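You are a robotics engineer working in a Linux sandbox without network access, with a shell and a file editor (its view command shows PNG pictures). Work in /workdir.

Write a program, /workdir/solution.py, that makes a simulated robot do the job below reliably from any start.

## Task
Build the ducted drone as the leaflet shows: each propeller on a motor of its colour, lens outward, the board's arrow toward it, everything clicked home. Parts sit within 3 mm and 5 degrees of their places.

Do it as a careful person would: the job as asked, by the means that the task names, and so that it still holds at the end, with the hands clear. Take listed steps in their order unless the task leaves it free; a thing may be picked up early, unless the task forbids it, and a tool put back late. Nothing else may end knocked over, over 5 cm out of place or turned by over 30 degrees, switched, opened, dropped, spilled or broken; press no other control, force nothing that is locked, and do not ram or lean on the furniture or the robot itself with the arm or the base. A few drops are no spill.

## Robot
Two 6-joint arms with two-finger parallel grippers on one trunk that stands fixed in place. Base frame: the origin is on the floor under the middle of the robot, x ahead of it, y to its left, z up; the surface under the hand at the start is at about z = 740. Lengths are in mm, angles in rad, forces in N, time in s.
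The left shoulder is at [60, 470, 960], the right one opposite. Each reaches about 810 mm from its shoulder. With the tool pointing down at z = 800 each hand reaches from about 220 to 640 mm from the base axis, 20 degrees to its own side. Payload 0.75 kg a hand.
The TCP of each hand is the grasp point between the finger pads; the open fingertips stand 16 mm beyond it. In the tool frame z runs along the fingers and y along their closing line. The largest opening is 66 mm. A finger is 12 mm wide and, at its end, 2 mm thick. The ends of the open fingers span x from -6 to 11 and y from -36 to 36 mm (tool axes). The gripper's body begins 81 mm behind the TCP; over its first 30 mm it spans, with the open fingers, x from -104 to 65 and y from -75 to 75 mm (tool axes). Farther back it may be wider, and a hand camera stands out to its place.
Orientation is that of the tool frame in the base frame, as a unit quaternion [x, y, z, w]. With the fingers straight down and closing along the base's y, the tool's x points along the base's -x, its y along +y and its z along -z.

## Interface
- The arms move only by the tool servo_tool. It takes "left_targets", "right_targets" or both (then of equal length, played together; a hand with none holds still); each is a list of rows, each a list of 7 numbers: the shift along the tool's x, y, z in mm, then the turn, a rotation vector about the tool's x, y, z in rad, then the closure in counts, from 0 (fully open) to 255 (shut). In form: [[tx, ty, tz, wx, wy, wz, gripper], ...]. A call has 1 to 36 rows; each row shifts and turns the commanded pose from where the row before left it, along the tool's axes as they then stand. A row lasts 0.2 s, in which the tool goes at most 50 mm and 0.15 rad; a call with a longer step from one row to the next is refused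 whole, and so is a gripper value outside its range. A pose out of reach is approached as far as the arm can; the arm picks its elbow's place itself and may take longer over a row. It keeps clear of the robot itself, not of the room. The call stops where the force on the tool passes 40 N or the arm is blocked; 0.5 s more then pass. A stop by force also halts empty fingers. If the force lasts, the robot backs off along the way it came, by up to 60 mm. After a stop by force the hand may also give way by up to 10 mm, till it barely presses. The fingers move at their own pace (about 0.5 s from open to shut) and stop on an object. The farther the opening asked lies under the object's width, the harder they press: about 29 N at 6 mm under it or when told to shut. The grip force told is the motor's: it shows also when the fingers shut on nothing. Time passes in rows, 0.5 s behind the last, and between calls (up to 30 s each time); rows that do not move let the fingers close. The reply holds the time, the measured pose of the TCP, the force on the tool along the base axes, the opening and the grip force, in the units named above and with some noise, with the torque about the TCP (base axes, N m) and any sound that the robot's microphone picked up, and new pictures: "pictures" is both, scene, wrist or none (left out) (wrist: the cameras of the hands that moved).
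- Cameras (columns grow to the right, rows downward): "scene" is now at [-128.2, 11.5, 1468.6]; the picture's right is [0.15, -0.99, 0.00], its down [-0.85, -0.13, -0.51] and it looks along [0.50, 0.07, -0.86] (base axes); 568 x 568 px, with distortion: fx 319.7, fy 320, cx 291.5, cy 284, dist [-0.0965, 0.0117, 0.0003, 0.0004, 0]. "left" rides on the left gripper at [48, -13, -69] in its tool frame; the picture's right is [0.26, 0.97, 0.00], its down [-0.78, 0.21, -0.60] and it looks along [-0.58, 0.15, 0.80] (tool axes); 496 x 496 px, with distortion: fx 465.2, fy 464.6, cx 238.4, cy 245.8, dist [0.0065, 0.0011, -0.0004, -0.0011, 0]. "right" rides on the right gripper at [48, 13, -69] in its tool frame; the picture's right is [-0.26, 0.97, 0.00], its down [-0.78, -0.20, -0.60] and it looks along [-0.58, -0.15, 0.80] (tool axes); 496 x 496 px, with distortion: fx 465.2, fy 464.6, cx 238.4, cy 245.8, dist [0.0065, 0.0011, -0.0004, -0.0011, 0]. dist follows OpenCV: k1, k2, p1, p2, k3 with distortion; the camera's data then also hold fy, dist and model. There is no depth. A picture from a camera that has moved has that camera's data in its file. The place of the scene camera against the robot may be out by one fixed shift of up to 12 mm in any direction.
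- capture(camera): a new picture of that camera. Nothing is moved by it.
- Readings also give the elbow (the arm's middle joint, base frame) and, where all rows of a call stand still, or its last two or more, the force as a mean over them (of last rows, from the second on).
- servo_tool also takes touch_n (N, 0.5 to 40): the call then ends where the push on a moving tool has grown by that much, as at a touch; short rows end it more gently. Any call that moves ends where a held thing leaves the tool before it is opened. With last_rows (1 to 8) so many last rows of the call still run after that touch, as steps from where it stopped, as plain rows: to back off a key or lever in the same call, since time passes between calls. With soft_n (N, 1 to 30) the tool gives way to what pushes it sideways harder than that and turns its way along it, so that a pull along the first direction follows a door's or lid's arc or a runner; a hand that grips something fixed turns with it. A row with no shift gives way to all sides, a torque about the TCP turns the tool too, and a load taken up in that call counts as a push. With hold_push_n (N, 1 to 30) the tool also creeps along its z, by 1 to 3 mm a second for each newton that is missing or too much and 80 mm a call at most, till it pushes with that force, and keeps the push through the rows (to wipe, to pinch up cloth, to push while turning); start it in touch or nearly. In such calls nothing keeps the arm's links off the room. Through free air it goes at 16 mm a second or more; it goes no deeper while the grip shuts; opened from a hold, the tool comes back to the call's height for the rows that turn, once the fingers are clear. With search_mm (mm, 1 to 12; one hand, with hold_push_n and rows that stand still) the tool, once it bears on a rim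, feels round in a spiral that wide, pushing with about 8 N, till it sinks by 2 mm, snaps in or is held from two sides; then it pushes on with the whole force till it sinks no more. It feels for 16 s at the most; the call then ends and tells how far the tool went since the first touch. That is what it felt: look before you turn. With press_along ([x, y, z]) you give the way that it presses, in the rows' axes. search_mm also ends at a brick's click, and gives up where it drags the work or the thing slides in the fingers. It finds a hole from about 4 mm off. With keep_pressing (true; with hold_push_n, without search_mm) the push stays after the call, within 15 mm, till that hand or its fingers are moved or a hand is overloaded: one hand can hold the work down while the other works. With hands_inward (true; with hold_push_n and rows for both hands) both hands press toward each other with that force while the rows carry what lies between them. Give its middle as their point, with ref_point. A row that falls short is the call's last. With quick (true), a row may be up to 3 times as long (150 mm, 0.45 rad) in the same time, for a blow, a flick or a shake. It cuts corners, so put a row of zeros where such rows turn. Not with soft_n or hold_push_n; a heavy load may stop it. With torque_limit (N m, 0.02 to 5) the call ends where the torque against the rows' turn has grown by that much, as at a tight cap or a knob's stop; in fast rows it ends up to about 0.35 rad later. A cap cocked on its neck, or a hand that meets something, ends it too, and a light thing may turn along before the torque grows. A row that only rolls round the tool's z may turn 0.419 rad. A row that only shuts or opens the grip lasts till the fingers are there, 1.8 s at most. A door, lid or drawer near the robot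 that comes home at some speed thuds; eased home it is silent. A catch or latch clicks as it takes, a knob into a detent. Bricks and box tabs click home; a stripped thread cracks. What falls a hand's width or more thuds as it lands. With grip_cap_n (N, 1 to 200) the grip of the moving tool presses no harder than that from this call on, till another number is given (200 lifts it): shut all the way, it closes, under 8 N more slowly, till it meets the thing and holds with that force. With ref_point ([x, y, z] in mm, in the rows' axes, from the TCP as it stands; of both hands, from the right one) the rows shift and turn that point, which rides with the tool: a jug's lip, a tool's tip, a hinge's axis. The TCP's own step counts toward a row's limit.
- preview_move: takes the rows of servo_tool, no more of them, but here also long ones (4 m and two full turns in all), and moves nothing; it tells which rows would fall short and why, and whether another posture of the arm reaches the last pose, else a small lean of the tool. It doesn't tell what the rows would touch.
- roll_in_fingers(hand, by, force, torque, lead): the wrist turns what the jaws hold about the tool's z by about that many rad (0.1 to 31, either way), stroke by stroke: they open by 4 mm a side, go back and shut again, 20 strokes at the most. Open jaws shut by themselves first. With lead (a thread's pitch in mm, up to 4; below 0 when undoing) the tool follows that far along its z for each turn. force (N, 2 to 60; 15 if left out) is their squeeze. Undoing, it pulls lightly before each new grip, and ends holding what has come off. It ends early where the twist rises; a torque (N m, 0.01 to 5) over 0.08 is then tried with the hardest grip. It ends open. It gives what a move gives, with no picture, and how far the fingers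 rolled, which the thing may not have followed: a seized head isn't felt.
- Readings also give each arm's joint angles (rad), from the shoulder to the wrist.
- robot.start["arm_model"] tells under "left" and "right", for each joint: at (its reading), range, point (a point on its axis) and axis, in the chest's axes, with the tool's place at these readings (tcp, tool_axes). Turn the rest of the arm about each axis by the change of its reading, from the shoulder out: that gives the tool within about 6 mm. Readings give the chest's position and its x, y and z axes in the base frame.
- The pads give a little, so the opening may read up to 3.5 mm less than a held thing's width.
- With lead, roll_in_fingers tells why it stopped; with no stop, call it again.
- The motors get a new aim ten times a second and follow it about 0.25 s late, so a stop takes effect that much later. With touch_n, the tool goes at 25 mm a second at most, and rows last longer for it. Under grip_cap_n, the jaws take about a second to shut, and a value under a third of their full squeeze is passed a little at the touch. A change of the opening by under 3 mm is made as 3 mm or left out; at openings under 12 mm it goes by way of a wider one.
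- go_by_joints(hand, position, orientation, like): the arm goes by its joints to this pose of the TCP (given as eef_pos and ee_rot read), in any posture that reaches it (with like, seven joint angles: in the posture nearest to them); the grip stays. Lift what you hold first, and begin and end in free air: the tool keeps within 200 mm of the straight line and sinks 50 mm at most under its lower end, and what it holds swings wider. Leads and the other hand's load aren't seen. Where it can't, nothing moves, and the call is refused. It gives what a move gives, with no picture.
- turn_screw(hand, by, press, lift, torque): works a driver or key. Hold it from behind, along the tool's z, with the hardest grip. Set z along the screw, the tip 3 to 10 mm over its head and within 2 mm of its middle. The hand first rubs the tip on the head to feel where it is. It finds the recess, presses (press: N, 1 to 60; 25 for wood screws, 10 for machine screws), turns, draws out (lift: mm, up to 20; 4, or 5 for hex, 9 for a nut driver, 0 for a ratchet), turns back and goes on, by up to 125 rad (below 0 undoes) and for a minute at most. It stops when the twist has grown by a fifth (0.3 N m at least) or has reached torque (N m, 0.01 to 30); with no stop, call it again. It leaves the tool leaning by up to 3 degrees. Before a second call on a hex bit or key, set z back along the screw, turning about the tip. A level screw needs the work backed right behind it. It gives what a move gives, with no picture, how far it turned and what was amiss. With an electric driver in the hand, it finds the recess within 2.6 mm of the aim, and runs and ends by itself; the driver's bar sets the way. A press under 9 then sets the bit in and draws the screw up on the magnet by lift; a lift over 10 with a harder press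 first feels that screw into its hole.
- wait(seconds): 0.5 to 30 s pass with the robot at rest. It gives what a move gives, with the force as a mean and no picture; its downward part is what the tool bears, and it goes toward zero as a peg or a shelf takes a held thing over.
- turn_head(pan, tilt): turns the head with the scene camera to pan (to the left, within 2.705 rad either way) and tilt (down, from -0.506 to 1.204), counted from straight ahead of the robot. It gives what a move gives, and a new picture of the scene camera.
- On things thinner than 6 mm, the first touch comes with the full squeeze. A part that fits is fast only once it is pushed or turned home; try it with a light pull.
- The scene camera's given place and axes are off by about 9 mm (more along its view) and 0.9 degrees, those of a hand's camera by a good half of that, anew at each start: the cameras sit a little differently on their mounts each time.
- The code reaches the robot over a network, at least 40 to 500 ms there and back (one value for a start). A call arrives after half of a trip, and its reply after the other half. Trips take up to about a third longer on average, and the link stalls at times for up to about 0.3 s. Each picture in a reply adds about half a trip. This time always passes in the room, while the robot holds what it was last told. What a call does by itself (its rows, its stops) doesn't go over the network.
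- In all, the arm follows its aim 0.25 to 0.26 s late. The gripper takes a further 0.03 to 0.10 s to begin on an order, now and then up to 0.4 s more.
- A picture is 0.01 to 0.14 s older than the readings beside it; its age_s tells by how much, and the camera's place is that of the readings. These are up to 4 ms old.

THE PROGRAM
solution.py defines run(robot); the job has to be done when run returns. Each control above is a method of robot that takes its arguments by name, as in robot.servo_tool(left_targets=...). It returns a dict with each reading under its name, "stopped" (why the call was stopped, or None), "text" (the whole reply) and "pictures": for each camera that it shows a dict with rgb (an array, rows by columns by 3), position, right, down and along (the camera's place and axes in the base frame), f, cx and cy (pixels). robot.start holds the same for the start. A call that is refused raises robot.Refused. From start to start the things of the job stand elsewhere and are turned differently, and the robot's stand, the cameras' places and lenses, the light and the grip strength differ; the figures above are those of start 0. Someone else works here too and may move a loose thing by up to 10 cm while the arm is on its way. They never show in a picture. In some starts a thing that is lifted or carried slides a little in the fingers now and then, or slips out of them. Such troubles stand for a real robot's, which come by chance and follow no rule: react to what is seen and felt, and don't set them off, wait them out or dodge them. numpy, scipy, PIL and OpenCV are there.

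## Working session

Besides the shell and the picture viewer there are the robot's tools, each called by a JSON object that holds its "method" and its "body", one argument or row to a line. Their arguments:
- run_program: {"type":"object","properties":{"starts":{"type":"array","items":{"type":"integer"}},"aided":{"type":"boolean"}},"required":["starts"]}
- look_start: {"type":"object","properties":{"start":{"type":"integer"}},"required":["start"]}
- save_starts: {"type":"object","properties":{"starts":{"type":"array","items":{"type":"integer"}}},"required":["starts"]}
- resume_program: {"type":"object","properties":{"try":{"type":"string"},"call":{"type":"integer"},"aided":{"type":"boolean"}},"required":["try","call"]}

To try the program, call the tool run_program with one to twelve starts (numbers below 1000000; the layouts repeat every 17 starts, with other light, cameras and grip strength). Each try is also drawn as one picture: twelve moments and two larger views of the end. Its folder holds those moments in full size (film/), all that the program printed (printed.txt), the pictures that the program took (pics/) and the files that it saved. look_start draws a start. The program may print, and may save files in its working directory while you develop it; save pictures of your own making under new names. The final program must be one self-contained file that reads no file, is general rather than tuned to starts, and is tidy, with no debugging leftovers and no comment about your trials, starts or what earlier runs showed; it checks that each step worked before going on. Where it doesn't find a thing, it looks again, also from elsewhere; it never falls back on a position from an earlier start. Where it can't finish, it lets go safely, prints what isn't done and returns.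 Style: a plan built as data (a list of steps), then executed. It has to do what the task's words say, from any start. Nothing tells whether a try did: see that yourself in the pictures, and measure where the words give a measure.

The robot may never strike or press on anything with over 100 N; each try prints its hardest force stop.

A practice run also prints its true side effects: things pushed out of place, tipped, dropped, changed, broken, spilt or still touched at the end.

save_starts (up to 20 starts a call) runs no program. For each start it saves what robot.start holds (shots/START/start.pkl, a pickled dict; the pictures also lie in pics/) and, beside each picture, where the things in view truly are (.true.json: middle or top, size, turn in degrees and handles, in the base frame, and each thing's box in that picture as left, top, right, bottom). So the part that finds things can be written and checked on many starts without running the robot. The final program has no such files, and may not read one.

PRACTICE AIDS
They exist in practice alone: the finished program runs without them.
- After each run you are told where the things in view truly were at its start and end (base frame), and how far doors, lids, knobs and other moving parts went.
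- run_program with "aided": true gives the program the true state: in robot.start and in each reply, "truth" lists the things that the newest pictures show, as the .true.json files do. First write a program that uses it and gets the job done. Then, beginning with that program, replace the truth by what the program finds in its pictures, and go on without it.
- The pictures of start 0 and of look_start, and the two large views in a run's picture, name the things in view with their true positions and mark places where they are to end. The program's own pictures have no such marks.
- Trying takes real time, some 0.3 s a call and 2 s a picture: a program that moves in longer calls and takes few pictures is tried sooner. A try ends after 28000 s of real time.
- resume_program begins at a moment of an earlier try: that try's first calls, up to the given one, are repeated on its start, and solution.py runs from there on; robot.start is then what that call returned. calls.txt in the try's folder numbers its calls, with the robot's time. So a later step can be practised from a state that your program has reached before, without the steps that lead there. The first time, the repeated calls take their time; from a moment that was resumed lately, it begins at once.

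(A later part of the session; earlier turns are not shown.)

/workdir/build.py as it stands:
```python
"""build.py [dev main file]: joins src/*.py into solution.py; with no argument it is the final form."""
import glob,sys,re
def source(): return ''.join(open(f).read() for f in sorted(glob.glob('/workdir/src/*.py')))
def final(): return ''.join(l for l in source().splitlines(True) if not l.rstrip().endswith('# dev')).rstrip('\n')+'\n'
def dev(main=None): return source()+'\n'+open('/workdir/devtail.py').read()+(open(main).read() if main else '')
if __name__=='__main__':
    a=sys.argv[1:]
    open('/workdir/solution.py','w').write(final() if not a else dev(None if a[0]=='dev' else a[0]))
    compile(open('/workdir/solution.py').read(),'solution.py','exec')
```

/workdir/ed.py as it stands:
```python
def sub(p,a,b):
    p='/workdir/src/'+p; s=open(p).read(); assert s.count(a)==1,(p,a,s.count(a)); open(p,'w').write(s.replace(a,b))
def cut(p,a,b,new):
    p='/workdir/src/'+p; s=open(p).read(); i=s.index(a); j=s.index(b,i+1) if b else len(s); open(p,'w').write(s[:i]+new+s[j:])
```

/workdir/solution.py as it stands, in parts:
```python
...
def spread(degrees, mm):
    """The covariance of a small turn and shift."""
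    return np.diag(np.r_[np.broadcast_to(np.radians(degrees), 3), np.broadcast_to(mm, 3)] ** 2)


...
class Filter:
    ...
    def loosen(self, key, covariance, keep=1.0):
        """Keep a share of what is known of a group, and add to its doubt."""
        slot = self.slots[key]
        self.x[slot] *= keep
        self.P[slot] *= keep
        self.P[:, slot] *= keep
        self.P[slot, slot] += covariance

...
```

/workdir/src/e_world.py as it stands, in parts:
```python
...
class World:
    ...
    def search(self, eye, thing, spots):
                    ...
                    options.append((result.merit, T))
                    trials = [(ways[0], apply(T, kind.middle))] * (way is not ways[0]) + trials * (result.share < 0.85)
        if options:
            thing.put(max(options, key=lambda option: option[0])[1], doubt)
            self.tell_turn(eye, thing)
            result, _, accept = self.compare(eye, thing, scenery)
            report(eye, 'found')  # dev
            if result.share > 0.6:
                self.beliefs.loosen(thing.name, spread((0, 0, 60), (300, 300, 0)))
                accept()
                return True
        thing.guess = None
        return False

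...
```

```bash
cd /workdir && cat src/g_skills.py
```

```text
# ====================================================================== skills
# A part's pose on the chassis, the height over it at which the part begins to enter, the turns in degrees in which it
# fits, whether it has a catch, and the heights that it is lowered to one after the other, lined up anew for each.
# A part that rests on its catch lies less than LOOSE mm too high.
Seat = namedtuple('Seat', 'pose entry turns clicks stages', defaults=[(0,)])
LOOSE = 7.0


class Hands:
    """What the two hands can do: look, take, hand over, put down and press in."""

    def __init__(self, robot):
        self.world = World(robot)
        self.chooser = Chooser(self.world)

    def other(self, arm):
        return self.world.left if arm is self.world.right else self.world.right

    # ---- getting about
    @staticmethod
    def home(arm):
        """Where a hand waits, out of the other's way and of the scene camera's view."""
        return pointing_down((290, np.copysign(500, arm.shoulder[1]), 990), 0, 0)

    @staticmethod
    def above(arm, tip, height):
        """The pose straight over this one, as near to a height as the arm can take it; none if it is that high."""
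        for rise in np.arange(height - tip[2, 3], 5, -10):
            if arm.allows(arm.solve(raised(tip, rise))):
                return [raised(tip, rise)]
        return []

    def park(self, arm):
        if length((arm.tip - self.home(arm))[:3, 3]) > 60:
            arm.move(*self.above(arm, arm.tip, TABLE + 130), self.home(arm))

    def travel(self, arm, goal, alone=True):
        """Go to a pose over everything on the way, and take a picture there. A load is carried low and slowly."""
        if alone:
            self.park(self.other(arm))
        if arm.astray:
            note('ASTRAY', arm.side)  # dev
            arm.move(*self.above(arm, arm.tip, TABLE + 90) or [arm.tip], speed=15)
            arm.jump(arm.tip)
        start, load, way = arm.tip, self.world.held(arm), []
        if (np.abs(twist(goal @ inv(start), start[:3, 3])) > (0.2, 0.2, 0.2, 20, 20, 500)).any():
            height = self.chooser.clear_height(load, start, goal) if load else TABLE + 115
            way = self.above(arm, start, height) + self.above(arm, goal, height)
        arm.move(*way, goal, speed=28 if load else 40, still=1, look=True)

    # ---- looking
    def overview(self, pan=0.0):
        """Take a scene picture with the hands out of the way."""
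        for arm in self.world.arms:
            self.park(arm)
        self.world.head.look(pan, 0.95)

    def view(self, point, distance=190):
        """Turn the camera of the nearer empty hand on a point, and check what is known against its picture."""
        world = self.world
        for arm in sorted(world.empty_arms(), key=lambda arm: length(point - arm.shoulder)):
            tip = self.chooser.viewpoint(arm, point, distance)
            if tip is not None:
                arm.ask_gap(66)
                self.travel(arm, tip)
                world.track(arm, arm.fingers, ())
                for thing in world.known():
                    if thing.holder is None and arm.sees(thing.middle, -thing.kind.radius):
                        world.track(arm, thing, [(2, 25)] if thing in world.trays else ())
                return arm
        return None

    def found_by(self, eye, thing, near):
        return eye is not None and self.world.search(eye, thing, self.world.spots(eye, thing, near)[:3])

    def found_from_overview(self, thing):
        """Find a big thing in the scene picture, or a small one by a hand's camera where its colour shows there."""
        world = self.world
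        if (thing.kind.blob > 40 or thing is world.chassis) and self.found_by(world.head, thing, thing.last):
            return True
        for spot in world.spots(world.head, thing, thing.last):
            if any(arm.sees(spot, 90) and self.found_by(arm, thing, spot) for arm in world.arms):
                return True
            if self.found_by(self.view(spot), thing, spot):
                return True
        return False

    def locate(self, thing):
        """Find a thing whose place is not known: in the newest pictures, from the head, then all over the table."""
        eyes = [arm for arm in self.world.arms if arm.sees(thing.last, -200)]
        if thing.guess is not None or any(self.found_by(eye, thing, thing.last) for eye in eyes):
            return
        for pan in 0.0, np.copysign(0.5, thing.last[1]):
            self.overview(pan)
            if self.found_from_overview(thing):
                return
        points = [np.array([x, y, TABLE]) for x in (300, 460, 620) for y in range(-480, 481, 160)]
        for point in [thing.last] + sorted(points, key=lambda point: length(point - thing.last))[:10]:
            if self.found_by(self.view(point, 230), thing, point):
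                return
        thing.upset = True
        raise Setback(f'the {thing.name} is nowhere to be seen')

    def see(self, arm, *things):
        """Refine the poses of things from the arm's newest picture; a loose one that does not show is lost."""
        for thing in things:
            if self.world.track(arm, thing) is False:
                if arm not in (thing.eye, thing.holder):
                    self.world.mistrust(thing.eye)
                if thing.holder is None:
                    thing.lose()
                raise Setback(f'the {thing.name} is not where it was')

    def align(self, arm, goal, point, slack, things, rounds=3):
        """Correct and look till the hand is at goal(), which follows what is seen."""
        for _ in range(rounds):
            if np.abs(twist(goal() @ inv(arm.tip), point()) / np.diag(slack) ** 0.5).max() < 1:
                return
            arm.trim(goal, point(), slack)
            arm.look()
            self.see(arm, *things)
            note('  align', twist(goal() @ inv(arm.tip), point()) * DEG)  # dev

    # ---- taking and putting down
    def grip(self, arm, thing, grasp):
        """Bring the open fingers round a thing, from above or, if the other hand holds it, head on, and shut them."""
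        def tip(distance=0.0):
            goal = thing.pose @ grasp.tip
            return goal @ flat(z=-distance) if thing.holder else raised(goal, distance)

        def check():
            self.see(arm, thing)
            if thing.kind is not CHASSIS and self.world.tell_turn(arm, thing):
                raise Setback(f'the {thing.name} lies another way round')

        thing.tried.append(grasp)
        arm.ask_gap(66)
        self.travel(arm, tip(65), alone=thing.holder is None)
        self.world.track(arm, arm.fingers, ())
        check()
        arm.move(tip(28), speed=15, still=1, look=True)
        check()
        thing.upset = True
        arm.ask_gap(grasp.gap)
        arm.trim(lambda: tip(28), tip(28)[:3, 3], spread(3, (2, 2, 5)))
        arm.move(tip(2), speed=7, still=1, look=True)
        self.see(arm, thing)
        self.align(arm, tip, lambda: tip()[:3, 3], spread(2.5, 1.5), [thing], 2)
        arm.set_gap(0, look=grasp.skew > 0)
        note('grip', thing.name, 'gap', arm.gap, 'off', twist(inv(tip()) @ arm.tip, np.zeros(3)) * DEG)  # dev
        if not grasp.fits(arm.gap):
            if thing.holder is None:
                thing.lose()
            raise Setback(f'the fingers did not close on the {thing.name} as they should')
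        if grasp.skew:
            self.world.allow_move(thing, grasp.skew / 2, 3)
            self.world.track(arm, thing)

    @staticmethod
    def own(arm, thing, grasp):
        """From now on the thing goes with this hand, whose fingers have centred it."""
        aside = (inv(arm.tip) @ thing.pose @ grasp.tip)[1, 3]
        thing.put(arm.tip @ flat(y=-aside) @ inv(arm.tip) @ thing.pose, spread((2, 2, 3), (1, 0.5, 1)), arm)
        arm.grasp = grasp

    def pick(self, arm, thing, grasp):
        """Grip a thing, lift it and see that it has come along, and that the chassis has not."""
        chassis = self.world.chassis
        self.grip(arm, thing, grasp)
        start, touching = arm.tip, chassis.guess is not None and chassis.distance(apply(thing.pose, thing.cloud)) < 4
        self.own(arm, thing, grasp)
        arm.move(raised(arm.tip, 14), speed=5)
        arm.move(raised(arm.tip, 30), speed=15, still=1, look=True)
        if touching and self.world.track(arm, chassis) is False:
            arm.move(start, speed=5, trust=0, still=1)
            self.let_go(arm)
            chassis.lose()
            raise Setback(f'the chassis did not stay put when the {thing.name} was lifted off it')
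        self.see(arm, thing)

    def let_go(self, arm, gap=None):
        """Stop pressing, open the fingers a little and rise."""
        thing = self.world.held(arm)
        arm.relax()
        if thing:
            thing.put(thing.pose, spread(2, 2), source=arm)
        gap, arm.grasp = gap or release_gap(arm.grasp), None
        arm.set_gap(gap)
        arm.move(*self.above(arm, arm.tip, arm.tip[2, 3] + 30) or [arm.tip], speed=10, still=1, look=True)

    def put_down(self, arm, thing, target):
        self.travel(arm, raised(target, 25) @ inv(thing.local))
        self.world.track(arm, thing)
        arm.move(raised(target, -2) @ inv(thing.local), speed=5, trust=0, still=1)
        self.let_go(arm)
        self.see(arm, thing)

    def carry(self, thing, transfer):
        if transfer.arm is None:
            raise Setback(f'no hand can move the {thing.name}')
        self.pick(transfer.arm, thing, transfer.grasp)
        self.put_down(transfer.arm, thing, transfer.target)

    def set_aside(self, arm):
        """Put down what a hand holds, wherever there is room."""
        thing = self.world.held(arm)
        target = self.chooser.placing(thing, *self.chooser.rest_places(thing)).target
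        if target is None:
            raise Setback(f'there is no place to put the {thing.name} down')
        self.put_down(arm, thing, target)

    def withdraw(self, arm, gap):
        """Open the fingers and back them away from the other hand."""
        arm.set_gap(max(gap, arm.gap))
        way = [arm.tip @ flat(z=-distance) for distance in (50, 35, 20)]
        arm.move(next((tip for tip in way if arm.allows(arm.solve(tip))), arm.tip), speed=10)
        self.park(arm)

    def hand_over(self, thing, seats):
        """Pass a part to the other hand, which takes it by one of its proper grasps."""
        giver, taker = thing.holder, self.other(thing.holder)
        _, _, grasp, meeting = self.chooser.meeting(thing, giver, taker, seats)
        if grasp is None:
            self.set_aside(giver)
            raise Setback(f'the hands cannot pass the {thing.name} on')
        note('meeting', describe(meeting))  # dev
        self.travel(giver, meeting @ inv(thing.local))
        self.see(giver, thing)
        try:
            self.grip(taker, thing, grasp)
        except Setback:
            self.withdraw(taker, grasp.gap)
            raise
        gap, giver.grasp = release_gap(giver.grasp) + 6, None
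        self.own(taker, thing, grasp)
        self.withdraw(giver, gap)
        taker.look()
        self.see(taker, thing)

    def slide(self, transfer):
        """Take the chassis by a motor and slide it over the table."""
        arm, grasp, chassis = transfer.arm, transfer.grasp, self.world.chassis
        self.grip(arm, chassis, grasp)
        start, goal = raised(arm.tip, 3), transfer.target @ grasp.tip
        try:
            arm.move(start, raised(goal, start[2, 3] - goal[2, 3]), speed=14, still=1)
        finally:
            end = arm.tip @ inv(grasp.tip)
            doubt = spread((0.1, 0.1, 8), (5, 5, 0.3))
            chassis.put(flat(*end[:2, 3], TABLE, heading(end[:3, 0])), doubt, source=arm)
        self.let_go(arm, grasp.gap)
        self.see(arm, chassis)

    # ---- fitting
    def misfit(self, thing, seat):
        """How a part is turned and shifted from a seat of the chassis, in the seat's axes."""
        return twist(inv(self.world.chassis.pose @ seat.pose) @ thing.pose, np.zeros(3))

    def nearest(self, thing, seat):
        """The seat, turned the way that the part lies."""
        now = heading((inv(self.world.chassis.pose) @ thing.pose)[:3, 0])
        turn = now if len(seat.turns) > 2 else min(seat.turns, key=lambda turn: abs((turn - now + 180) % 360 - 180))
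        return seat._replace(pose=seat.pose @ flat(degrees=turn))

    def lies_in(self, thing, seat, height):
        """Whether a part lies in its seat, at most so high over its place."""
        off = self.misfit(thing, self.nearest(thing, seat))
        straight = length(off[:3]) < np.radians(1.5 + 1.2 * height)
        return thing.holder is None and straight and length(off[3:5]) < 3 and off[5] < height

    def clicked(self, thing):
        """Whether a click was heard, and not undone by a pop, since the work on this part began."""
        return thing.clicks is not None and self.world.clicks > thing.clicks

    def insert(self, arm, thing, seat):
        """Get a held part into its seat. The camera tells distance worst, so further tries aim nearer and farther."""
        chassis, top = self.world.chassis, seat.stages[0] + seat.entry
        self.travel(arm, chassis.pose @ raised(seat.pose, top + 28) @ inv(thing.local))
        self.see(arm, thing, chassis)
        sight = (thing.middle - arm.camera[:3, 3]) @ chassis.pose[:3, :2]
        for shift in 0, 0, 1.7, -1.7, 3.4, -3.4:
            aims = [flat(*shift * sight / length(sight), height) @ seat.pose for height in seat.stages]
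            if all(self.lower(arm, thing, seat._replace(pose=aim)) for aim in aims):
                return
            arm.move(raised(arm.tip, top + 9 - self.misfit(thing, seat)[5]), speed=5)
        self.set_aside(arm)
        raise Setback(f'the {thing.name} does not go into its seat')

    def lower(self, arm, thing, seat):
        """Line a held part up just over its seat and lower it, with a firmer push if it sticks. True if it enters."""
        world, chassis = self.world, self.world.chassis

        def tip(height):
            return chassis.pose @ raised(seat.pose, height) @ inv(thing.local)

        def poised():
            height = np.clip(self.misfit(thing, seat)[5] - seat.entry, 1.5, 8)
            return arm.tip_at(arm.swung(arm.reading_for(tip(seat.entry)), height))

        def look(touching):
            if touching:
                world.allow_move(chassis, 0.3, 0.5)
                arm.allow_flex()
            self.see(arm, thing, chassis)
            note('  went to', 0.0 if touching else seat.entry + 8.0, self.misfit(thing, seat) * DEG, arm.force)  # dev
            return self.misfit(thing, seat)

        arm.move(poised(), speed=7, still=1, look=True)
        look(False)
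        self.align(arm, poised, lambda: thing.pose[:3, 3], spread(1.2, (0.65, 0.65, 1.2)), [thing, chassis])
        drop = self.misfit(thing, seat)[5] - seat.entry + 3
        arm.follow([arm.swung(arm.q, -drop * share) for share in (0.3, 0.6, 0.8, 1)], trust=0, still=1, look=True)
        off = look(True)
        for force in 0, 0, 12, 18:
            at_mouth = off[5] > seat.entry - 2
            if at_mouth and length(off[3:5]) > (1.5 if force else 2.2):
                break
            if at_mouth and force:
                arm.press(thing.middle, force, still=1, look=True)
            else:
                arm.move(tip(off[5] - 5 if at_mouth else -1), speed=3, trust=0, still=1, look=True)
            before, off = off, look(True)
            depth = seat.entry - off[5]
            entered = depth > 1.5 and length(off[3:5]) < min(0.7 * depth, 3)
            at_catch = off[5] < 6.5 and before[5] - off[5] < 1
            if self.clicked(thing) or (entered and (off[5] < 2.5 or at_catch)):
                return True
        return False

    def press(self, arm, point, forces):
        """Press harder and harder till a click is heard."""
        clicks = arm.clicks
        for force in forces:
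            if arm.clicks == clicks and length(arm.force) < 33 and not arm.stopped:
                arm.press(point, force, still=1)
                note('  pressed', force, arm.tip[:3, 3], arm.force, arm.gap)  # dev

    def push_home(self, thing, seat=None):
        """Press a part with the empty fingers: one that lies loose in this seat, or one that is mounted."""
        chassis = self.world.chassis
        _, arm, push, _ = self.chooser.pushing(thing)
        if arm is None:
            raise Setback(f'no hand can press on the {thing.name}')

        def tip(height):
            return raised(thing.pose @ push.tip, height)

        thing.tried.append(push)
        arm.ask_gap(66)
        self.travel(arm, tip(45))
        self.see(arm, chassis)
        if seat:
            self.see(arm, thing)
            if not self.lies_in(thing, seat, LOOSE):
                raise Setback(f'the {thing.name} lies beside its seat')
        arm.ask_gap(push.gap)
        arm.move(tip(16), speed=8, still=1)
        arm.trim(lambda: tip(16), tip(16)[:3, 3], spread(2.5, (1.3, 1.3, 5)))
        arm.move(tip(-2), speed=4, trust=0, still=1)
        self.press(arm, arm.tip[:3, 3], (7,) if seat and not seat.clicks else (11, 17, 23, 29))
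        self.let_go(arm, np.clip(push.gap, 20, 58))
        self.world.allow_move(thing, 0.5, 1)
        self.world.allow_move(chassis, 0.5, 1)
```

```bash
cd /workdir && cp -r src old/src_ctx12 && cat > e1.py <<'EOF'
from ed import *
sub('e_world.py', "self.beliefs.loosen(thing.name, spread((0, 0, 60), (300, 300, 0)))", "self.beliefs.loosen(thing.name, spread((0, 0, 60 if kind.period else 0), (300, 300, 0)))")
EOF
python e1.py && awk 'length>120 && !/# dev$/ {print FILENAME": "FNR}' src/*.py; python build.py && wc solution.py && grep -nE "note\(|DEBUG|OPT|report|CALLS|traceback|DEG\b|describe|open\(|# dev" solution.py; python -m pyflakes solution.py 2>&1 | head; grep -n "#" solution.py; cat src/b_shapes.py
```

```text
  2207  13889 113723 solution.py
python3.13: No module named pyflakes
29:# ====================================================================== poses
116:# ====================================================================== shapes
117:# Materials. The borders of a PLAIN one are only looked for against a colour. HUES gives hue and width in degrees.
212:# Each part has its underside at z = 0 and x toward the drone's nose.
280:# Points all over the printed face of the battery.
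303:# ====================================================================== pictures
490:# info is the fit's information matrix, hits the outline's points that lie on edges, share their part of all.
539:# ====================================================================== kinds of things
662:# ====================================================================== the robot
845:    # ---- kinematics
941:    # ---- readings
973:    # ---- moves
1088:# ====================================================================== seeing
1405:# ====================================================================== choosing grasps and places
1682:# ====================================================================== skills
1683:# A part's pose on the chassis, the height over it at which the part begins to enter, the turns in degrees in which it
1684:# fits, whether it has a catch, and the heights that it is lowered to one after the other, lined up anew for each.
1685:# A part that rests on its catch lies less than LOOSE mm too high.
1700:    # ---- getting about
1731:    # ---- looking
1803:    # ---- taking and putting down
1931:    # ---- fitting
2041:# ====================================================================== the job
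# ====================================================================== shapes
# Materials. The borders of a PLAIN one are only looked for against a colour. HUES gives hue and width in degrees.
PLAIN, LIGHT, BLACK, DARK, SLATE, DULL, WHITE, PINK, GREEN, YELLOW, GOLD, BLUE, RED, PURPLE = range(14)
HUES = {PINK: (337, 15), GREEN: (112, 30), YELLOW: (45, 14), GOLD: (37, 16), BLUE: (203, 18), RED: (3, 14),
        PURPLE: (272, 24)}
SHADES = {BLACK: 0, DARK: 1, SLATE: 2, DULL: 3, LIGHT: 4, WHITE: 4}


class Mesh:
    """Quads with a material each, and the edges between them with the quad on either side."""

    def __init__(self, points, quads, material, edges, sides):
        self.points, self.quads, self.material, self.edges, self.sides = points, quads, material, edges, sides
        corners = points[quads]
        normals = np.cross(corners[:, 2] - corners[:, 0], corners[:, 3] - corners[:, 1])
        self.normals = normals / (np.linalg.norm(normals, axis=1, keepdims=True) + 1e-12)
        self.heights = (self.normals * corners[:, 0]).sum(1)

    def moved(self, T):
        return Mesh(apply(T, self.points), self.quads, self.material, self.edges, self.sides)

    def at(self, x=0.0, y=0.0, z=0.0, degrees=0.0):
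        return self.moved(flat(x, y, z, degrees))

    def cloud(self):
        """Points along all edges, a few millimetres apart."""
        a, b = self.points[self.edges].transpose(1, 0, 2)
        count = np.ceil(np.linalg.norm(b - a, axis=1) / 3 + 1e-6).astype(int)
        edge = np.repeat(np.arange(len(a)), count)
        share = (np.arange(len(edge)) - np.repeat(np.cumsum(count) - count, count)) / count[edge]
        points = a[edge] + share[:, None] * (b - a)[edge]
        return points[np.unique(np.round(points / 3), axis=0, return_index=True)[1]]


def loft(loops, materials):
    """A skin over closed loops that run anticlockwise, from the underside to the top."""
    loops = np.array(loops, float)
    bands, n = len(loops) - 1, loops.shape[1]
    b, i = np.divmod(np.arange(bands * n), n)
    here, on = b * n + i, b * n + (i + 1) % n
    edges = np.r_[np.c_[here, on], np.c_[here, here + n]]
    sides = np.r_[np.c_[here, (here - n) % (bands * n)], np.c_[here, b * n + (i - 1) % n]]
    return Mesh(loops.reshape(-1, 3), np.c_[here, on, on + n, here + n],
                np.repeat(np.broadcast_to(materials, bands), n), edges, sides)


def join(meshes):
    points = np.cumsum([0] + [len(m.points) for m in meshes])
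    quads = np.cumsum([0] + [len(m.quads) for m in meshes])
    return Mesh(np.vstack([m.points for m in meshes]), np.vstack([m.quads + a for m, a in zip(meshes, points)]),
                np.hstack([m.material for m in meshes]), np.vstack([m.edges + a for m, a in zip(meshes, points)]),
                np.vstack([m.sides + a for m, a in zip(meshes, quads)]))


def lathe(profile, materials, n=24):
    """A turned body from (radius, height) pairs."""
    a = np.arange(n) * 2 * np.pi / n
    swell = 1 + (np.pi / n) ** 2 / 3
    return loft([np.c_[swell * r * np.cos(a), swell * r * np.sin(a), np.full(n, z)] for r, z in profile], materials)


def block(half_x, half_y, radius, profile, materials):
    """A body with a rounded oblong section from (inset, height) pairs; an inset of None closes it."""
    per = 4 if radius else 1
    a = np.radians(np.repeat([0, 90, 180, 270], per) + np.tile(np.linspace(0, 90, per), 4))
    sx, sy = np.repeat([1, -1, -1, 1], per), np.repeat([1, 1, -1, -1], per)
    loops = []
    for inset, z in profile:
        if inset is None:
            loops.append(np.tile([0, 0, z], (len(a), 1)))
        else:
            r = max(radius - inset, 0.01) if radius else 0
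            loops.append(np.c_[sx * (half_x - inset - r) + r * np.cos(a), sy * (half_y - inset - r) + r * np.sin(a),
                               np.full(len(a), z)])
    return loft(loops, materials)


def box(half_x, half_y, low, high, materials, radius=0.0):
    return block(half_x, half_y, radius, [(None, low), (0, low), (0, high), (None, high)], materials)


def cylinder(radius, low, high, materials, n=24):
    return lathe([(0, low), (radius, low), (radius, high), (0, high)], materials, n)


def patch(corners, z, material):
    """A level polygon."""
    loop = np.c_[np.array(corners, float), np.full(len(corners), z)]
    middle = np.tile(loop.mean(0), (len(loop), 1))
    return loft([middle, loop, middle], material)


def oblong(half_x, half_y):
    return [(half_x, half_y), (-half_x, half_y), (-half_x, -half_y), (half_x, -half_y)]


# Each part has its underside at z = 0 and x toward the drone's nose.
MOTORS = {(47, 64): PINK, (47, -64): GREEN, (-47, 64): GREEN, (-47, -64): PINK}
NOSE, TAIL, DECK, BELL_TOP, POCKET = 57.0, -56.0, 7.0, 19.7, 26.0


def chassis_shape():
    top = [PLAIN, PLAIN, SLATE]
    frame = block(13.1, 14.1, 0, [(2.5, 0), (0, 0), (0, 5.2), (1.1, 5.2), (2.5, 3.8), (2.5, 0)], YELLOW)
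    socket = lathe([(4.7, 0), (7.5, 0), (7.5, 9), (5.8, 9), (4.7, 7.9), (4.7, 0)], GOLD)
    parts = [box(71, 21, -4, 0, top, 6).at(1), frame.at(NOSE), socket.at(TAIL)]
    for (x, y), colour in MOTORS.items():
        pod = [lathe([(37.4, -4), (42.85, -4), (42.85, 0), (37.4, 0), (37.4, -4)], top + [PLAIN], 48),
               cylinder(4, -DECK, -4, PLAIN, 6), cylinder(10.3, -4, 0, PLAIN, 12), cylinder(8.2, 0, 3.6, PLAIN, 12),
               lathe([(0, 3.6), (9.2, 3.6), (9.2, 10.7), (7.2, 12.7), (0, 12.7)], colour),
               cylinder(1, 12.7, 20, PLAIN, 6)]
        for turn, half in (0, 32), (120, 19.2), (-120, 19.2):
            spoke = join([box(half, 3.55, -4, 0, top).at(half), box(1.5, 3.5, 0, 6, PLAIN).at(38.5)])
            pod.append(spoke.at(degrees=heading((-x, -y)) + turn))
        parts += [join(pod).at(x, y), cylinder(1.2, 0, 11, PLAIN, 6).at(*np.sign([x, y]) * 10),
                  box(2, 1.5, 0, 9, PLAIN).at(*np.sign([x, y]) * (31.5, 14.5))]
    return join(parts).at(z=DECK)


def board_shape():
    grommet = lathe([(0, 4.3), (3.04, 4.3), (3.04, 6.5), (2.54, 7), (0, 7)], RED, 16)
    return join([box(14.5, 14.5, 2.7, 4.3, PLAIN, 2.5), box(5.5, 5.5, 4.3, 5.7, BLACK),
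                 patch([(5.2, 0), (-0.1, 4.5), (-0.1, -4.5)], 5.8, WHITE), patch(oblong(2.6, 1.6), 5.8, WHITE).at(-2.6)]
                + [grommet.at(x, y) for x, y in oblong(10, 10)])


def camera_shape():
    profile = [(None, 0), (1.8, 0), (0.5, 0.5), (0, 1.8), (0, 24.2), (0.5, 25.5), (1.8, 26), (None, 26)]
    lens = cylinder(6.8, 0, 8, [DARK, DARK, PLAIN]).moved(pose(ry(np.pi / 2), (10, 0, 15.7)))
    return join([block(10, 11, 1.8, profile, YELLOW), lens])


def canopy_shape():
    parts = [block(38, 19, 2, [(None, 0), (0, 0), (0, 18), (1, 19), (None, 19)], [PLAIN, DULL, WHITE, WHITE]),
             block(32.05, 18.1, 0, [(2.5, 19), (0, 19), (0, 26.2), (1.1, 26.2), (2.5, 24.8), (2.5, 19)], WHITE)]
    vent = patch(oblong(1.2, 4), 19.1, BLACK).moved(pose(rx(np.pi / 2), (0, 0, 8)))
    half = join([patch(oblong(2.5, 5), 19.2, GOLD).at(20)] + [vent.at(x) for x in range(-18, 19, 6)])
    return join(parts + [half, half.at(degrees=180)])


def antenna_shape():
    return join([lathe([(0, 0), (3, 0), (3.8, 0.8), (3.8, 12), (0, 12)], GOLD, 16), cylinder(2.2, 12, 35, DARK, 10),
                 lathe([(0, 35), (5.7, 35), (7.8, 37.1), (7.8, 52.9), (5.7, 55), (0, 55)], PURPLE)])


def propeller_shape(colour, hand):
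    pitch, loops = rx(hand * np.radians(19)), []
    for r, half in (4.5, 0), (4.5, 2.7), (11, 5.5), (18, 6.7), (25, 6), (32, 4.4), (35.5, 3), (37.5, 0):
        thick = 0.6 if half else 0
        loops.append(np.array([(r, half, 0), (r, 0, thick), (r, -half, 0), (r, 0, -thick)]) @ pitch.T + (0, 0, 4.6))
    blade = loft(loops, colour)
    hub = lathe([(0, 0), (5.35, 0), (5.35, 9), (1.05, 9), (0, 9)], [colour, colour, colour, PLAIN])
    return join([hub, blade, blade.at(degrees=180)])


def duct_shape():
    return lathe([(40, 0), (42.5, 0), (43, 24), (40, 24), (40, 0)], BLUE, 64)


def battery_shape():
    profile = [(None, -29), (1, -29), (0, -28), (0, -26.8), (0, 26.8), (0, 28), (1, 29), (None, 29)]
    return block(12, 15, 1.6, profile, [PLAIN] * 3 + [RED] + [PLAIN] * 3).moved(pose(ry(np.pi / 2), (0, 0, 12)))


# Points all over the printed face of the battery.
LABEL = np.stack(np.meshgrid(np.arange(-22, 23), np.arange(-11, 12), 24), -1)[:, :, 0]


def tray_shape(half_x, half_y, stands=()):
    """A tray, made of small pieces so that it can be drawn when a part of it lies behind a camera."""
    tile = patch(oblong(half_x / 5 - 0.6, half_y / 5 - 0.6), 5, SLATE)
    floor = [tile.at((half_x - 3) * i / 5, (half_y - 3) * j / 5) for i in range(-4, 5, 2) for j in range(-4, 5, 2)]
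    walls = [box(half / 5, 1.5, 0, 11, SLATE).at(half * i / 5, away - 1.5).at(degrees=turn) for i in range(-4, 5, 2)
             for half, away, turns in ((half_x, half_y, (0, 180)), (half_y, half_x, (90, 270))) for turn in turns]
    return join(floor + walls + [cylinder(radius, 5, top, PLAIN, 8).at(x, y) for x, y, radius, top in stands])


def fingers_shape(gap):
    """Both fingers at this opening, in the tip frame."""
    sections = [(-76, -32, 24, 4.5, 30, 30), (-63, -30, 24.3, 4.5, 30, 30), (-52.6, -23.7, 15.2, 5.1, 25.4, 20),
                (0, -5, 5, -0.07, 1.65, 1.65)]
    loops = [[(front, inner, z), (front, outer, z), (back, outer_back, z), (back, inner, z)]
             for z, back, front, inner, outer, outer_back in sections]
    loops = np.array([[(0, 10, -76)] * 4] + loops + [[(0, 1, 0)] * 4]) + (0, gap / 2, 0)
    return join([loft(side, [PLAIN] * 3 + [BLACK] * 2) for side in (loops, loops[:, ::-1] * (1, -1, 1))])
```

```bash
cd /workdir && cat src/c_pictures.py; cat devtail.py | head -80
```

```text
# ====================================================================== pictures
class Picture:
    """An undistorted, white-balanced picture. pose is the camera's as the robot gives it."""

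    def __init__(self, data, white=None):
        self.K = np.array([[data['f'], 0, data['cx']], [0, data.get('fy', data['f']), data['cy']], [0, 0, 1.0]])
        self.focal, self.centre = self.K[[0, 1], [0, 1]], self.K[:2, 2]
        u, _, v = np.linalg.svd(np.array([data['right'], data['down'], data['along']]).T)
        self.pose = pose(u @ v, data['position'])
        distortion = np.array(data.get('dist', np.zeros(5)), float)
        rgb = cv2.undistort(np.ascontiguousarray(data['rgb']), self.K, distortion).astype(np.float32)
        self.size = np.array(rgb.shape[1::-1])
        self.white = self.colour_cast(rgb) if white is None else white
        self.rgb = cv2.GaussianBlur(rgb / self.white.astype(np.float32), (0, 0), 0.7)
        hsv = cv2.cvtColor(self.rgb / 255, cv2.COLOR_RGB2HSV)
        self.hue, self.vivid = hsv[..., 0], hsv[..., 1] * hsv[..., 2] / (hsv[..., 2] + 0.047)
        self.maps = {PLAIN: np.log(self.rgb.mean(2) + 15)}

    @staticmethod
    def colour_cast(rgb):
        """The tint of what is nearly grey in a picture."""
        small = cv2.resize(rgb, (62, 62), interpolation=cv2.INTER_AREA).reshape(-1, 3)
        top = small.max(1)
        grey = small[(np.ptp(small, axis=1) < 0.2 * top) & (top > 50) & (top < 245)]
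        return np.median(grey / grey.mean(1, keepdims=True), axis=0) if len(grey) > 50 else np.ones(3)

    def likeness(self, material):
        """How much each pixel looks like a coloured material (0 to 1); for PLAIN, the log of its brightness."""
        if material not in self.maps:
            hue, width = HUES[material]
            off = np.abs((self.hue - hue + 180) % 360 - 180)
            self.maps[material] = np.clip((self.vivid - 0.13) / 0.3, 0, 1) * np.clip(2 - off / width * 1.3, 0, 1)
        return self.maps[material]

    def project(self, points):
        return points[..., :2] / points[..., 2:] * self.focal + self.centre

    def rays(self, pixels):
        slopes = (np.asarray(pixels, float) - self.centre) / self.focal
        return np.concatenate([slopes, np.ones(slopes.shape[:-1] + (1,))], -1)

    def shows(self, point, margin=0.0):
        """Whether a point in the camera's frame lies so many pixels inside the picture."""
        return point[2] > 3 and bool((np.abs(self.project(point) - self.size / 2) < self.size / 2 - margin).all())


def sample(image, pixels):
    xy = pixels.reshape(len(pixels), -1, 2).astype(np.float32)
    values = cv2.remap(image, xy[..., 0], xy[..., 1], cv2.INTER_LINEAR, borderMode=cv2.BORDER_REPLICATE)
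    return values.reshape(pixels.shape[:-1] + image.shape[2:])


class Layer:
    """Meshes given in a camera's frame, as that camera sees them."""

    def __init__(self, picture, meshes):
        self.picture = picture
        corners, planes, material = [np.zeros((0, 4, 3))], [np.zeros((0, 3))], [np.zeros(0, int)]
        for mesh in meshes:
            shown = (mesh.heights < -1e-6) & (mesh.points[mesh.quads, 2].max(1) > 3)
            corners.append(mesh.points[mesh.quads[shown]])
            planes.append(mesh.normals[shown] / mesh.heights[shown, None])
            material.append(mesh.material[shown])
        self.corners, self.planes, self.material = np.vstack(corners), np.vstack(planes), np.hstack(material)
        self.pixels = picture.project(np.maximum(self.corners, (-np.inf, -np.inf, 0.01))).astype(np.float32)
        self.low, self.high = self.pixels.min(1), self.pixels.max(1)

    def behind(self, pixels):
        """Material and depth at each pixel; the table lies behind everything."""
        material, depth = np.full(len(pixels), LIGHT), np.full(len(pixels), np.inf)
        near = np.nonzero((self.high > pixels.min(0)).all(1) & (self.low < pixels.max(0)).all(1))[0]
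        x, y, low, high = *pixels.astype(np.float32).T[..., None], self.low[near], self.high[near]
        p, f = np.nonzero((x >= low[:, 0]) & (x <= high[:, 0]) & (y >= low[:, 1]) & (y <= high[:, 1]))
        rays, walls = self.picture.rays(pixels), np.cross(self.corners[near], np.roll(self.corners[near], -1, axis=1))
        hit = (np.einsum('ijk,ik->ij', walls[f], rays[p]) <= 1e-9).all(1)
        p, f = p[hit], near[f[hit]]
        z = 1 / (self.planes[f] * rays[p]).sum(1)
        order = np.argsort(-z)
        material[p[order]], depth[p[order]] = self.material[f[order]], z[order]
        return material, depth

    def mask(self, materials):
        """The pixels that faces of these materials cover, leaving out faces that reach behind the camera."""
        image = np.zeros(self.picture.size[::-1], np.uint8)
        for corners in self.pixels[np.isin(self.material, materials) & (self.corners[..., 2].min(1) > 3)]:
            cv2.fillConvexPoly(image, np.round(np.clip(corners, -3000, 3000)).astype(np.int32), 1)
        return image


def contrast(inner, outer):
    """The map in which the border of two materials shows (-1: none), and the sign of the step there (0: faint)."""
    if {inner, outer} == {YELLOW, GOLD} or inner == outer:
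        return -1, 0
    if inner in HUES or outer in HUES:
        return (inner, -1) if inner in HUES else (outer, 1)
    if inner in SHADES and outer in SHADES:
        return PLAIN, np.sign(int((SHADES[outer] - SHADES[inner]) / 2))
    return -1, 0


CONTRASTS = np.array([[contrast(a, b) for b in range(PURPLE + 1)] for a in range(PURPLE + 1)])


class Outline:
    """Points along the borders of a mesh that should show in a picture, in front of and behind the scenery."""

    def __init__(self, mesh, scenery, spacing):
        picture = self.picture = scenery.picture
        front, materials = (mesh.heights < 0)[mesh.sides], mesh.material[mesh.sides]
        borders = (front[:, 0] != front[:, 1]) | (front.all(1) & (materials[:, 0] != materials[:, 1]))
        ends = mesh.points[mesh.edges[borders]]
        ends = ends[ends[..., 2].min(1) > 20]
        along = np.diff(picture.project(ends), axis=1)[:, 0]
        lengths = np.linalg.norm(along, axis=1)
        total = np.r_[0, np.cumsum(np.minimum(lengths, 1500))]
        marks = np.arange(spacing / 2, total[-1], spacing)
        e = np.searchsorted(total, marks) - 1
        t = (marks - total[e]) / (total[e + 1] - total[e])
        t = t * ends[e, 0, 2] / (t * ends[e, 0, 2] + (1 - t) * ends[e, 1, 2])
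        self.points = ends[e, 0] + t[:, None] * (ends[e, 1] - ends[e, 0])
        self.pixels, self.normals = picture.project(self.points), along[e, ::-1] * (-1, 1) / lengths[e, None]
        self.map = self.sign = self.within = np.zeros(len(e), int)
        self.keep(((self.pixels > 5) & (self.pixels < picture.size - 6)).all(1))
        if len(self):
            beside = np.vstack([self.pixels + side * self.normals for side in (-2.5, -0.3, 0.3, 2.5)])
            (own, own_depth), (other, other_depth) = Layer(picture, [mesh]).behind(beside), scenery.behind(beside)
            mine = (own_depth < other_depth + 3).reshape(4, -1)
            material = np.where(mine.ravel(), own, other).reshape(4, -1)
            depth = np.where(mine.ravel(), own_depth, other_depth).reshape(4, -1)
            (self.map, self.sign), self.within = CONTRASTS[material[1], material[2]].T, mine.all(0)
            self.keep((depth[1:3].max(0) > 0.988 * self.points[:, 2]) & mine[1:3].any(0) & (self.map >= 0)
                      & (material[0] == material[1]) & (material[2] == material[3]))

    def __len__(self):
        return len(self.points)

    def keep(self, which):
        self.points, self.pixels, self.normals = self.points[which], self.pixels[which], self.normals[which]
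        self.map, self.sign, self.within = self.map[which], self.sign[which], self.within[which]

    def read(self, pixels):
        """Each point's map at its own row of pixels, signed so that it should rise along the normal."""
        values = np.zeros(pixels.shape[:-1], np.float32)
        for which in set(self.map):
            values[self.map == which] = sample(self.picture.likeness(which), pixels[self.map == which])
        return np.where(self.sign[:, None] < 0, -values, values)

    def best_shift(self, reach):
        """The shift in pixels that lays the outline best on the picture's edges, and the score there."""
        if len(self) < 6:
            return np.zeros(2), 0.0
        self.keep(np.linspace(0, len(self) - 1, min(120, len(self))).astype(int))
        grid = float(np.clip(np.ptp(self.pixels, axis=0).max() / 30, 1.5, 3.5))
        span = np.arange(-(reach // grid), reach // grid + 1) * grid
        shifts = np.stack(np.meshgrid(span, span), -1).reshape(-1, 2)
        pixels, across = self.pixels[:, None] + shifts, 1.1 * grid * self.normals[:, None]
        rise = self.read(pixels + across) - self.read(pixels - across)
        rise = np.where(self.sign[:, None] == 0, np.minimum(np.abs(rise), 0.25), np.clip(rise, -0.2, 0.6)) / 0.6
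        score = np.where(self.map == PLAIN, 0.7, 1.0) @ rise / len(self)
        best = np.argmax(score * (1 - 0.1 * (shifts ** 2).sum(1) / reach ** 2))
        return shifts[best], float(score[best])

    def find_edges(self, reach):
        """The distance along each normal to the picture's edge, and how clear that edge is (0 to 1)."""
        span = np.arange(-reach - 4, reach + 4.01, 0.5)
        values = self.read(self.pixels[:, None] + span[:, None] * self.normals[:, None])
        steps, at = np.array([values[:, 12:-4] - values[:, 4:-12], values[:, 14:-2] - values[:, 2:-14]]), span[8:-8]
        rise = np.where(self.sign[:, None] == 0, np.abs(steps), steps).min(0)
        peak = rise >= ndimage.maximum_filter1d(rise, 3, axis=1)
        best = np.argmax(peak * np.minimum(rise, 0.35 + 0.3 * rise) * np.exp(-0.5 * (at / (0.9 * reach)) ** 2), axis=1)
        offset, near = at[best], np.arange(-3, 3.01, 0.5)
        for _ in range(2):
            across = (offset[:, None] + near)[..., None] * self.normals[:, None]
            colours = sample(self.picture.rgb, self.pixels[:, None] + across)
            step = colours[:, -2:].mean(1) - colours[:, :2].mean(1)
            axis = step - 0.7 * step.mean(1, keepdims=True) * (self.map != PLAIN)[:, None]
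            slope = np.clip(np.diff((colours * axis[:, None]).sum(2), axis=1), 0, None) ** 2
            offset = offset + slope @ (near[1:] - 0.25) / (slope.sum(1) + 1e-9)
        return offset, np.clip((rise[np.arange(len(best)), best] - 0.08) / 0.25, 0, 1)

    def slopes(self, about):
        """How far each point moves along its normal, in pixels, for a small turn round a point and a shift."""
        normals = self.normals * self.picture.focal
        shift = np.c_[normals, -(normals * self.points[:, :2]).sum(1) / self.points[:, 2]] / self.points[:, 2:]
        return np.c_[np.cross(self.points - about, shift), shift]


# info is the fit's information matrix, hits the outline's points that lie on edges, share their part of all.
Fit = namedtuple('Fit', 'pose info hits share merit')


def fit(mesh, scenery, expected, doubt, about, start):
    """Lay a mesh on the picture's edges. doubt is the covariance of its expected pose, for turns round about."""
    T, trust = start, np.linalg.inv(doubt)
    for reach in 11, 6, 4, 3:
        outline = Outline(mesh.moved(T), scenery, 6 if reach > 5 else 3.5)
        if len(outline) < 6:
            return Fit(T, np.zeros((6, 6)), 0, 0.0, 0.0)
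        (offset, clear), sure = outline.find_edges(reach), outline.sign != 0
        slopes, gone, step = outline.slopes(about), twist(T @ inv(expected), about), np.zeros(6)
        for scale in np.geomspace(reach, max(0.8, reach / 5), 6):
            stray = (1 + ((offset - slopes @ step) / scale) ** 2) ** 2
            weight = np.where(sure, 0.5, 0.2) * clear / stray / max(1, scale / 2) ** 2
            info = slopes.T @ (weight[:, None] * slopes)
            step = np.linalg.solve(info + trust, slopes.T @ (weight * offset) - trust @ gone)
        T = nudge(step, about) @ T
    misfit = np.abs(offset - slopes @ step)
    hit = (clear > 0.2) & (misfit < np.maximum(1.5, 0.33 * scenery.picture.focal[0] / outline.points[:, 2]))
    votes = sure * (1 + outline.within)
    merit = (np.minimum(2 * clear, 1) / (1 + misfit ** 2) * np.where(sure, 1, 0.4) - 0.4 * sure).sum()
    DEBUG.update(outline=outline, offset=np.where(clear > 0.2, offset, np.nan))  # dev
    return Fit(T, info, int(hit.sum()), float(hit @ votes / max(votes.sum(), 8)), float(merit))


def first_guesses(mesh, scenery, expected, doubt, about):
    """Poses to begin a fit from: the best of all shifts in the picture and of the two likeliest other changes."""
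    outline, picture = Outline(mesh.moved(expected), scenery, 5), scenery.picture
    if len(outline) < 6:
        return [expected]
    root, normals = np.linalg.cholesky(doubt), outline.normals
    moves = outline.slopes(about) @ root
    shifts = np.linalg.solve(normals.T @ normals + 0.02 * len(outline) * np.eye(2), normals.T @ moves)
    _, sizes, modes = np.linalg.svd((moves - normals @ shifts) / np.sqrt(len(outline)), full_matrices=False)
    blur = length(shifts)
    if blur < 3 and sizes[0] < 2:
        return [expected]
    ranges = [np.arange(-n, n + 1) * 4.5 / size for size in sizes[:2] for n in [min(int(0.5 * size + 0.3), 5)]]
    trials = [nudge(root @ (np.array(amounts) @ modes[:2]), about) @ expected
              for amounts in itertools.product(*ranges) if length(amounts) < 3.2]
    found = []
    for T in trials:
        shift, score = Outline(mesh.moved(T), scenery, 5).best_shift(min(2.5 * blur + 5, 110))
        ray = picture.rays(picture.project(about) + shift)
        found.append((score, pose(rot(np.cross(about / length(about), ray / length(ray)))) @ T))
    DEBUG.update(blur=blur, trials=len(trials))  # dev
    return [T for _, T in sorted(found, key=lambda trial: -trial[0])]


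# ---------------------------------------------------------------- development only
import pickle, time, sys, traceback, base64, zlib
np.set_printoptions(precision=2, suppress=True, linewidth=200)
DEG = np.array([57.3, 57.3, 57.3, 1, 1, 1]); DEBUG = {}; NOTES = []; DRAW = []; CALLS = []; OPT = dict(draw=False, echo=False, base=0)
def note(*a):
    s = '%3d ' % (len(CALLS) + OPT['base']) + ' '.join(('%.2f' % x if isinstance(x, float) else str(x)) for x in a); NOTES.append(s)
    if OPT['echo']: print(s)
def describe(T):
    return '(%.1f %.1f %.1f) yaw %.1f tilt %.1f' % (*T[:3, 3], heading(T[:3, 0] if abs(T[2, 2]) > 0.7 else T[:3, 2]), np.degrees(np.arccos(np.clip(T[2, 2], -1, 1))))
def report(eye, tag, *more):
    t, r = DEBUG['thing'], DEBUG['result']
    note('  ', tag, getattr(eye, 'side', 'head'), t.name, 'share %.2f hits %d odd %.1f blur %.0f/%d' % (r.share, r.hits, DEBUG['odd'], DEBUG.pop('blur', 0), DEBUG.pop('trials', 0)), DEBUG['res'] * (57.3, 57.3, 57.3, 1, 1, 1), describe(eye.camera @ r.pose), *more)
    if OPT['draw'] and 'outline' in DEBUG: DRAW.append((len(CALLS) + OPT['base'], t.name, tag, DEBUG['outline'], DEBUG['offset'], r.share))
class Logged:
    def __init__(s, robot): s.robot, s.start, s.Refused = robot, robot.start, robot.Refused
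    def __getattr__(s, name):
        def call(**kw):
            try: rep = getattr(s.robot, name)(**kw)
            except s.Refused as e:
                note('REFUSED', name, str(e)[:200]); CALLS.append((name, kw, str(e))); raise
            d = dict(rep); d['pictures'] = {n: {k: v for k, v in p.items() if k != 'rgb'} for n, p in rep.get('pictures', {}).items()}
            CALLS.append((name, kw, d))
            odd = [l for l in rep['text'].splitlines() if not l.startswith(('time', 'left', 'right', 'chest', 'head', 'stops so far', 'truth', 'taken'))]
            if odd: note('TEXT', ' | '.join(odd)[:300])
            return rep
        return call
def save_log(robot):
    if type(robot).__name__ == 'Replay': return
    open('notes.txt', 'w').write('\n'.join(NOTES) + '\n')
    pickle.dump(dict(start=robot.start, calls=CALLS), open('log.pkl', 'wb'))
def state_note():
    B = OPT['b'].world.beliefs
    for s in 'left', 'right': note('STATE', s, B[s + ' joints'] * 57.3, '+-', np.sqrt(np.diag(B.P))[B.slots[s + ' joints']] * 57.3)
    note('STATE chassis', OPT['b'].world.chassis.guess is not None and OPT['b'].world.chassis.middle)
```

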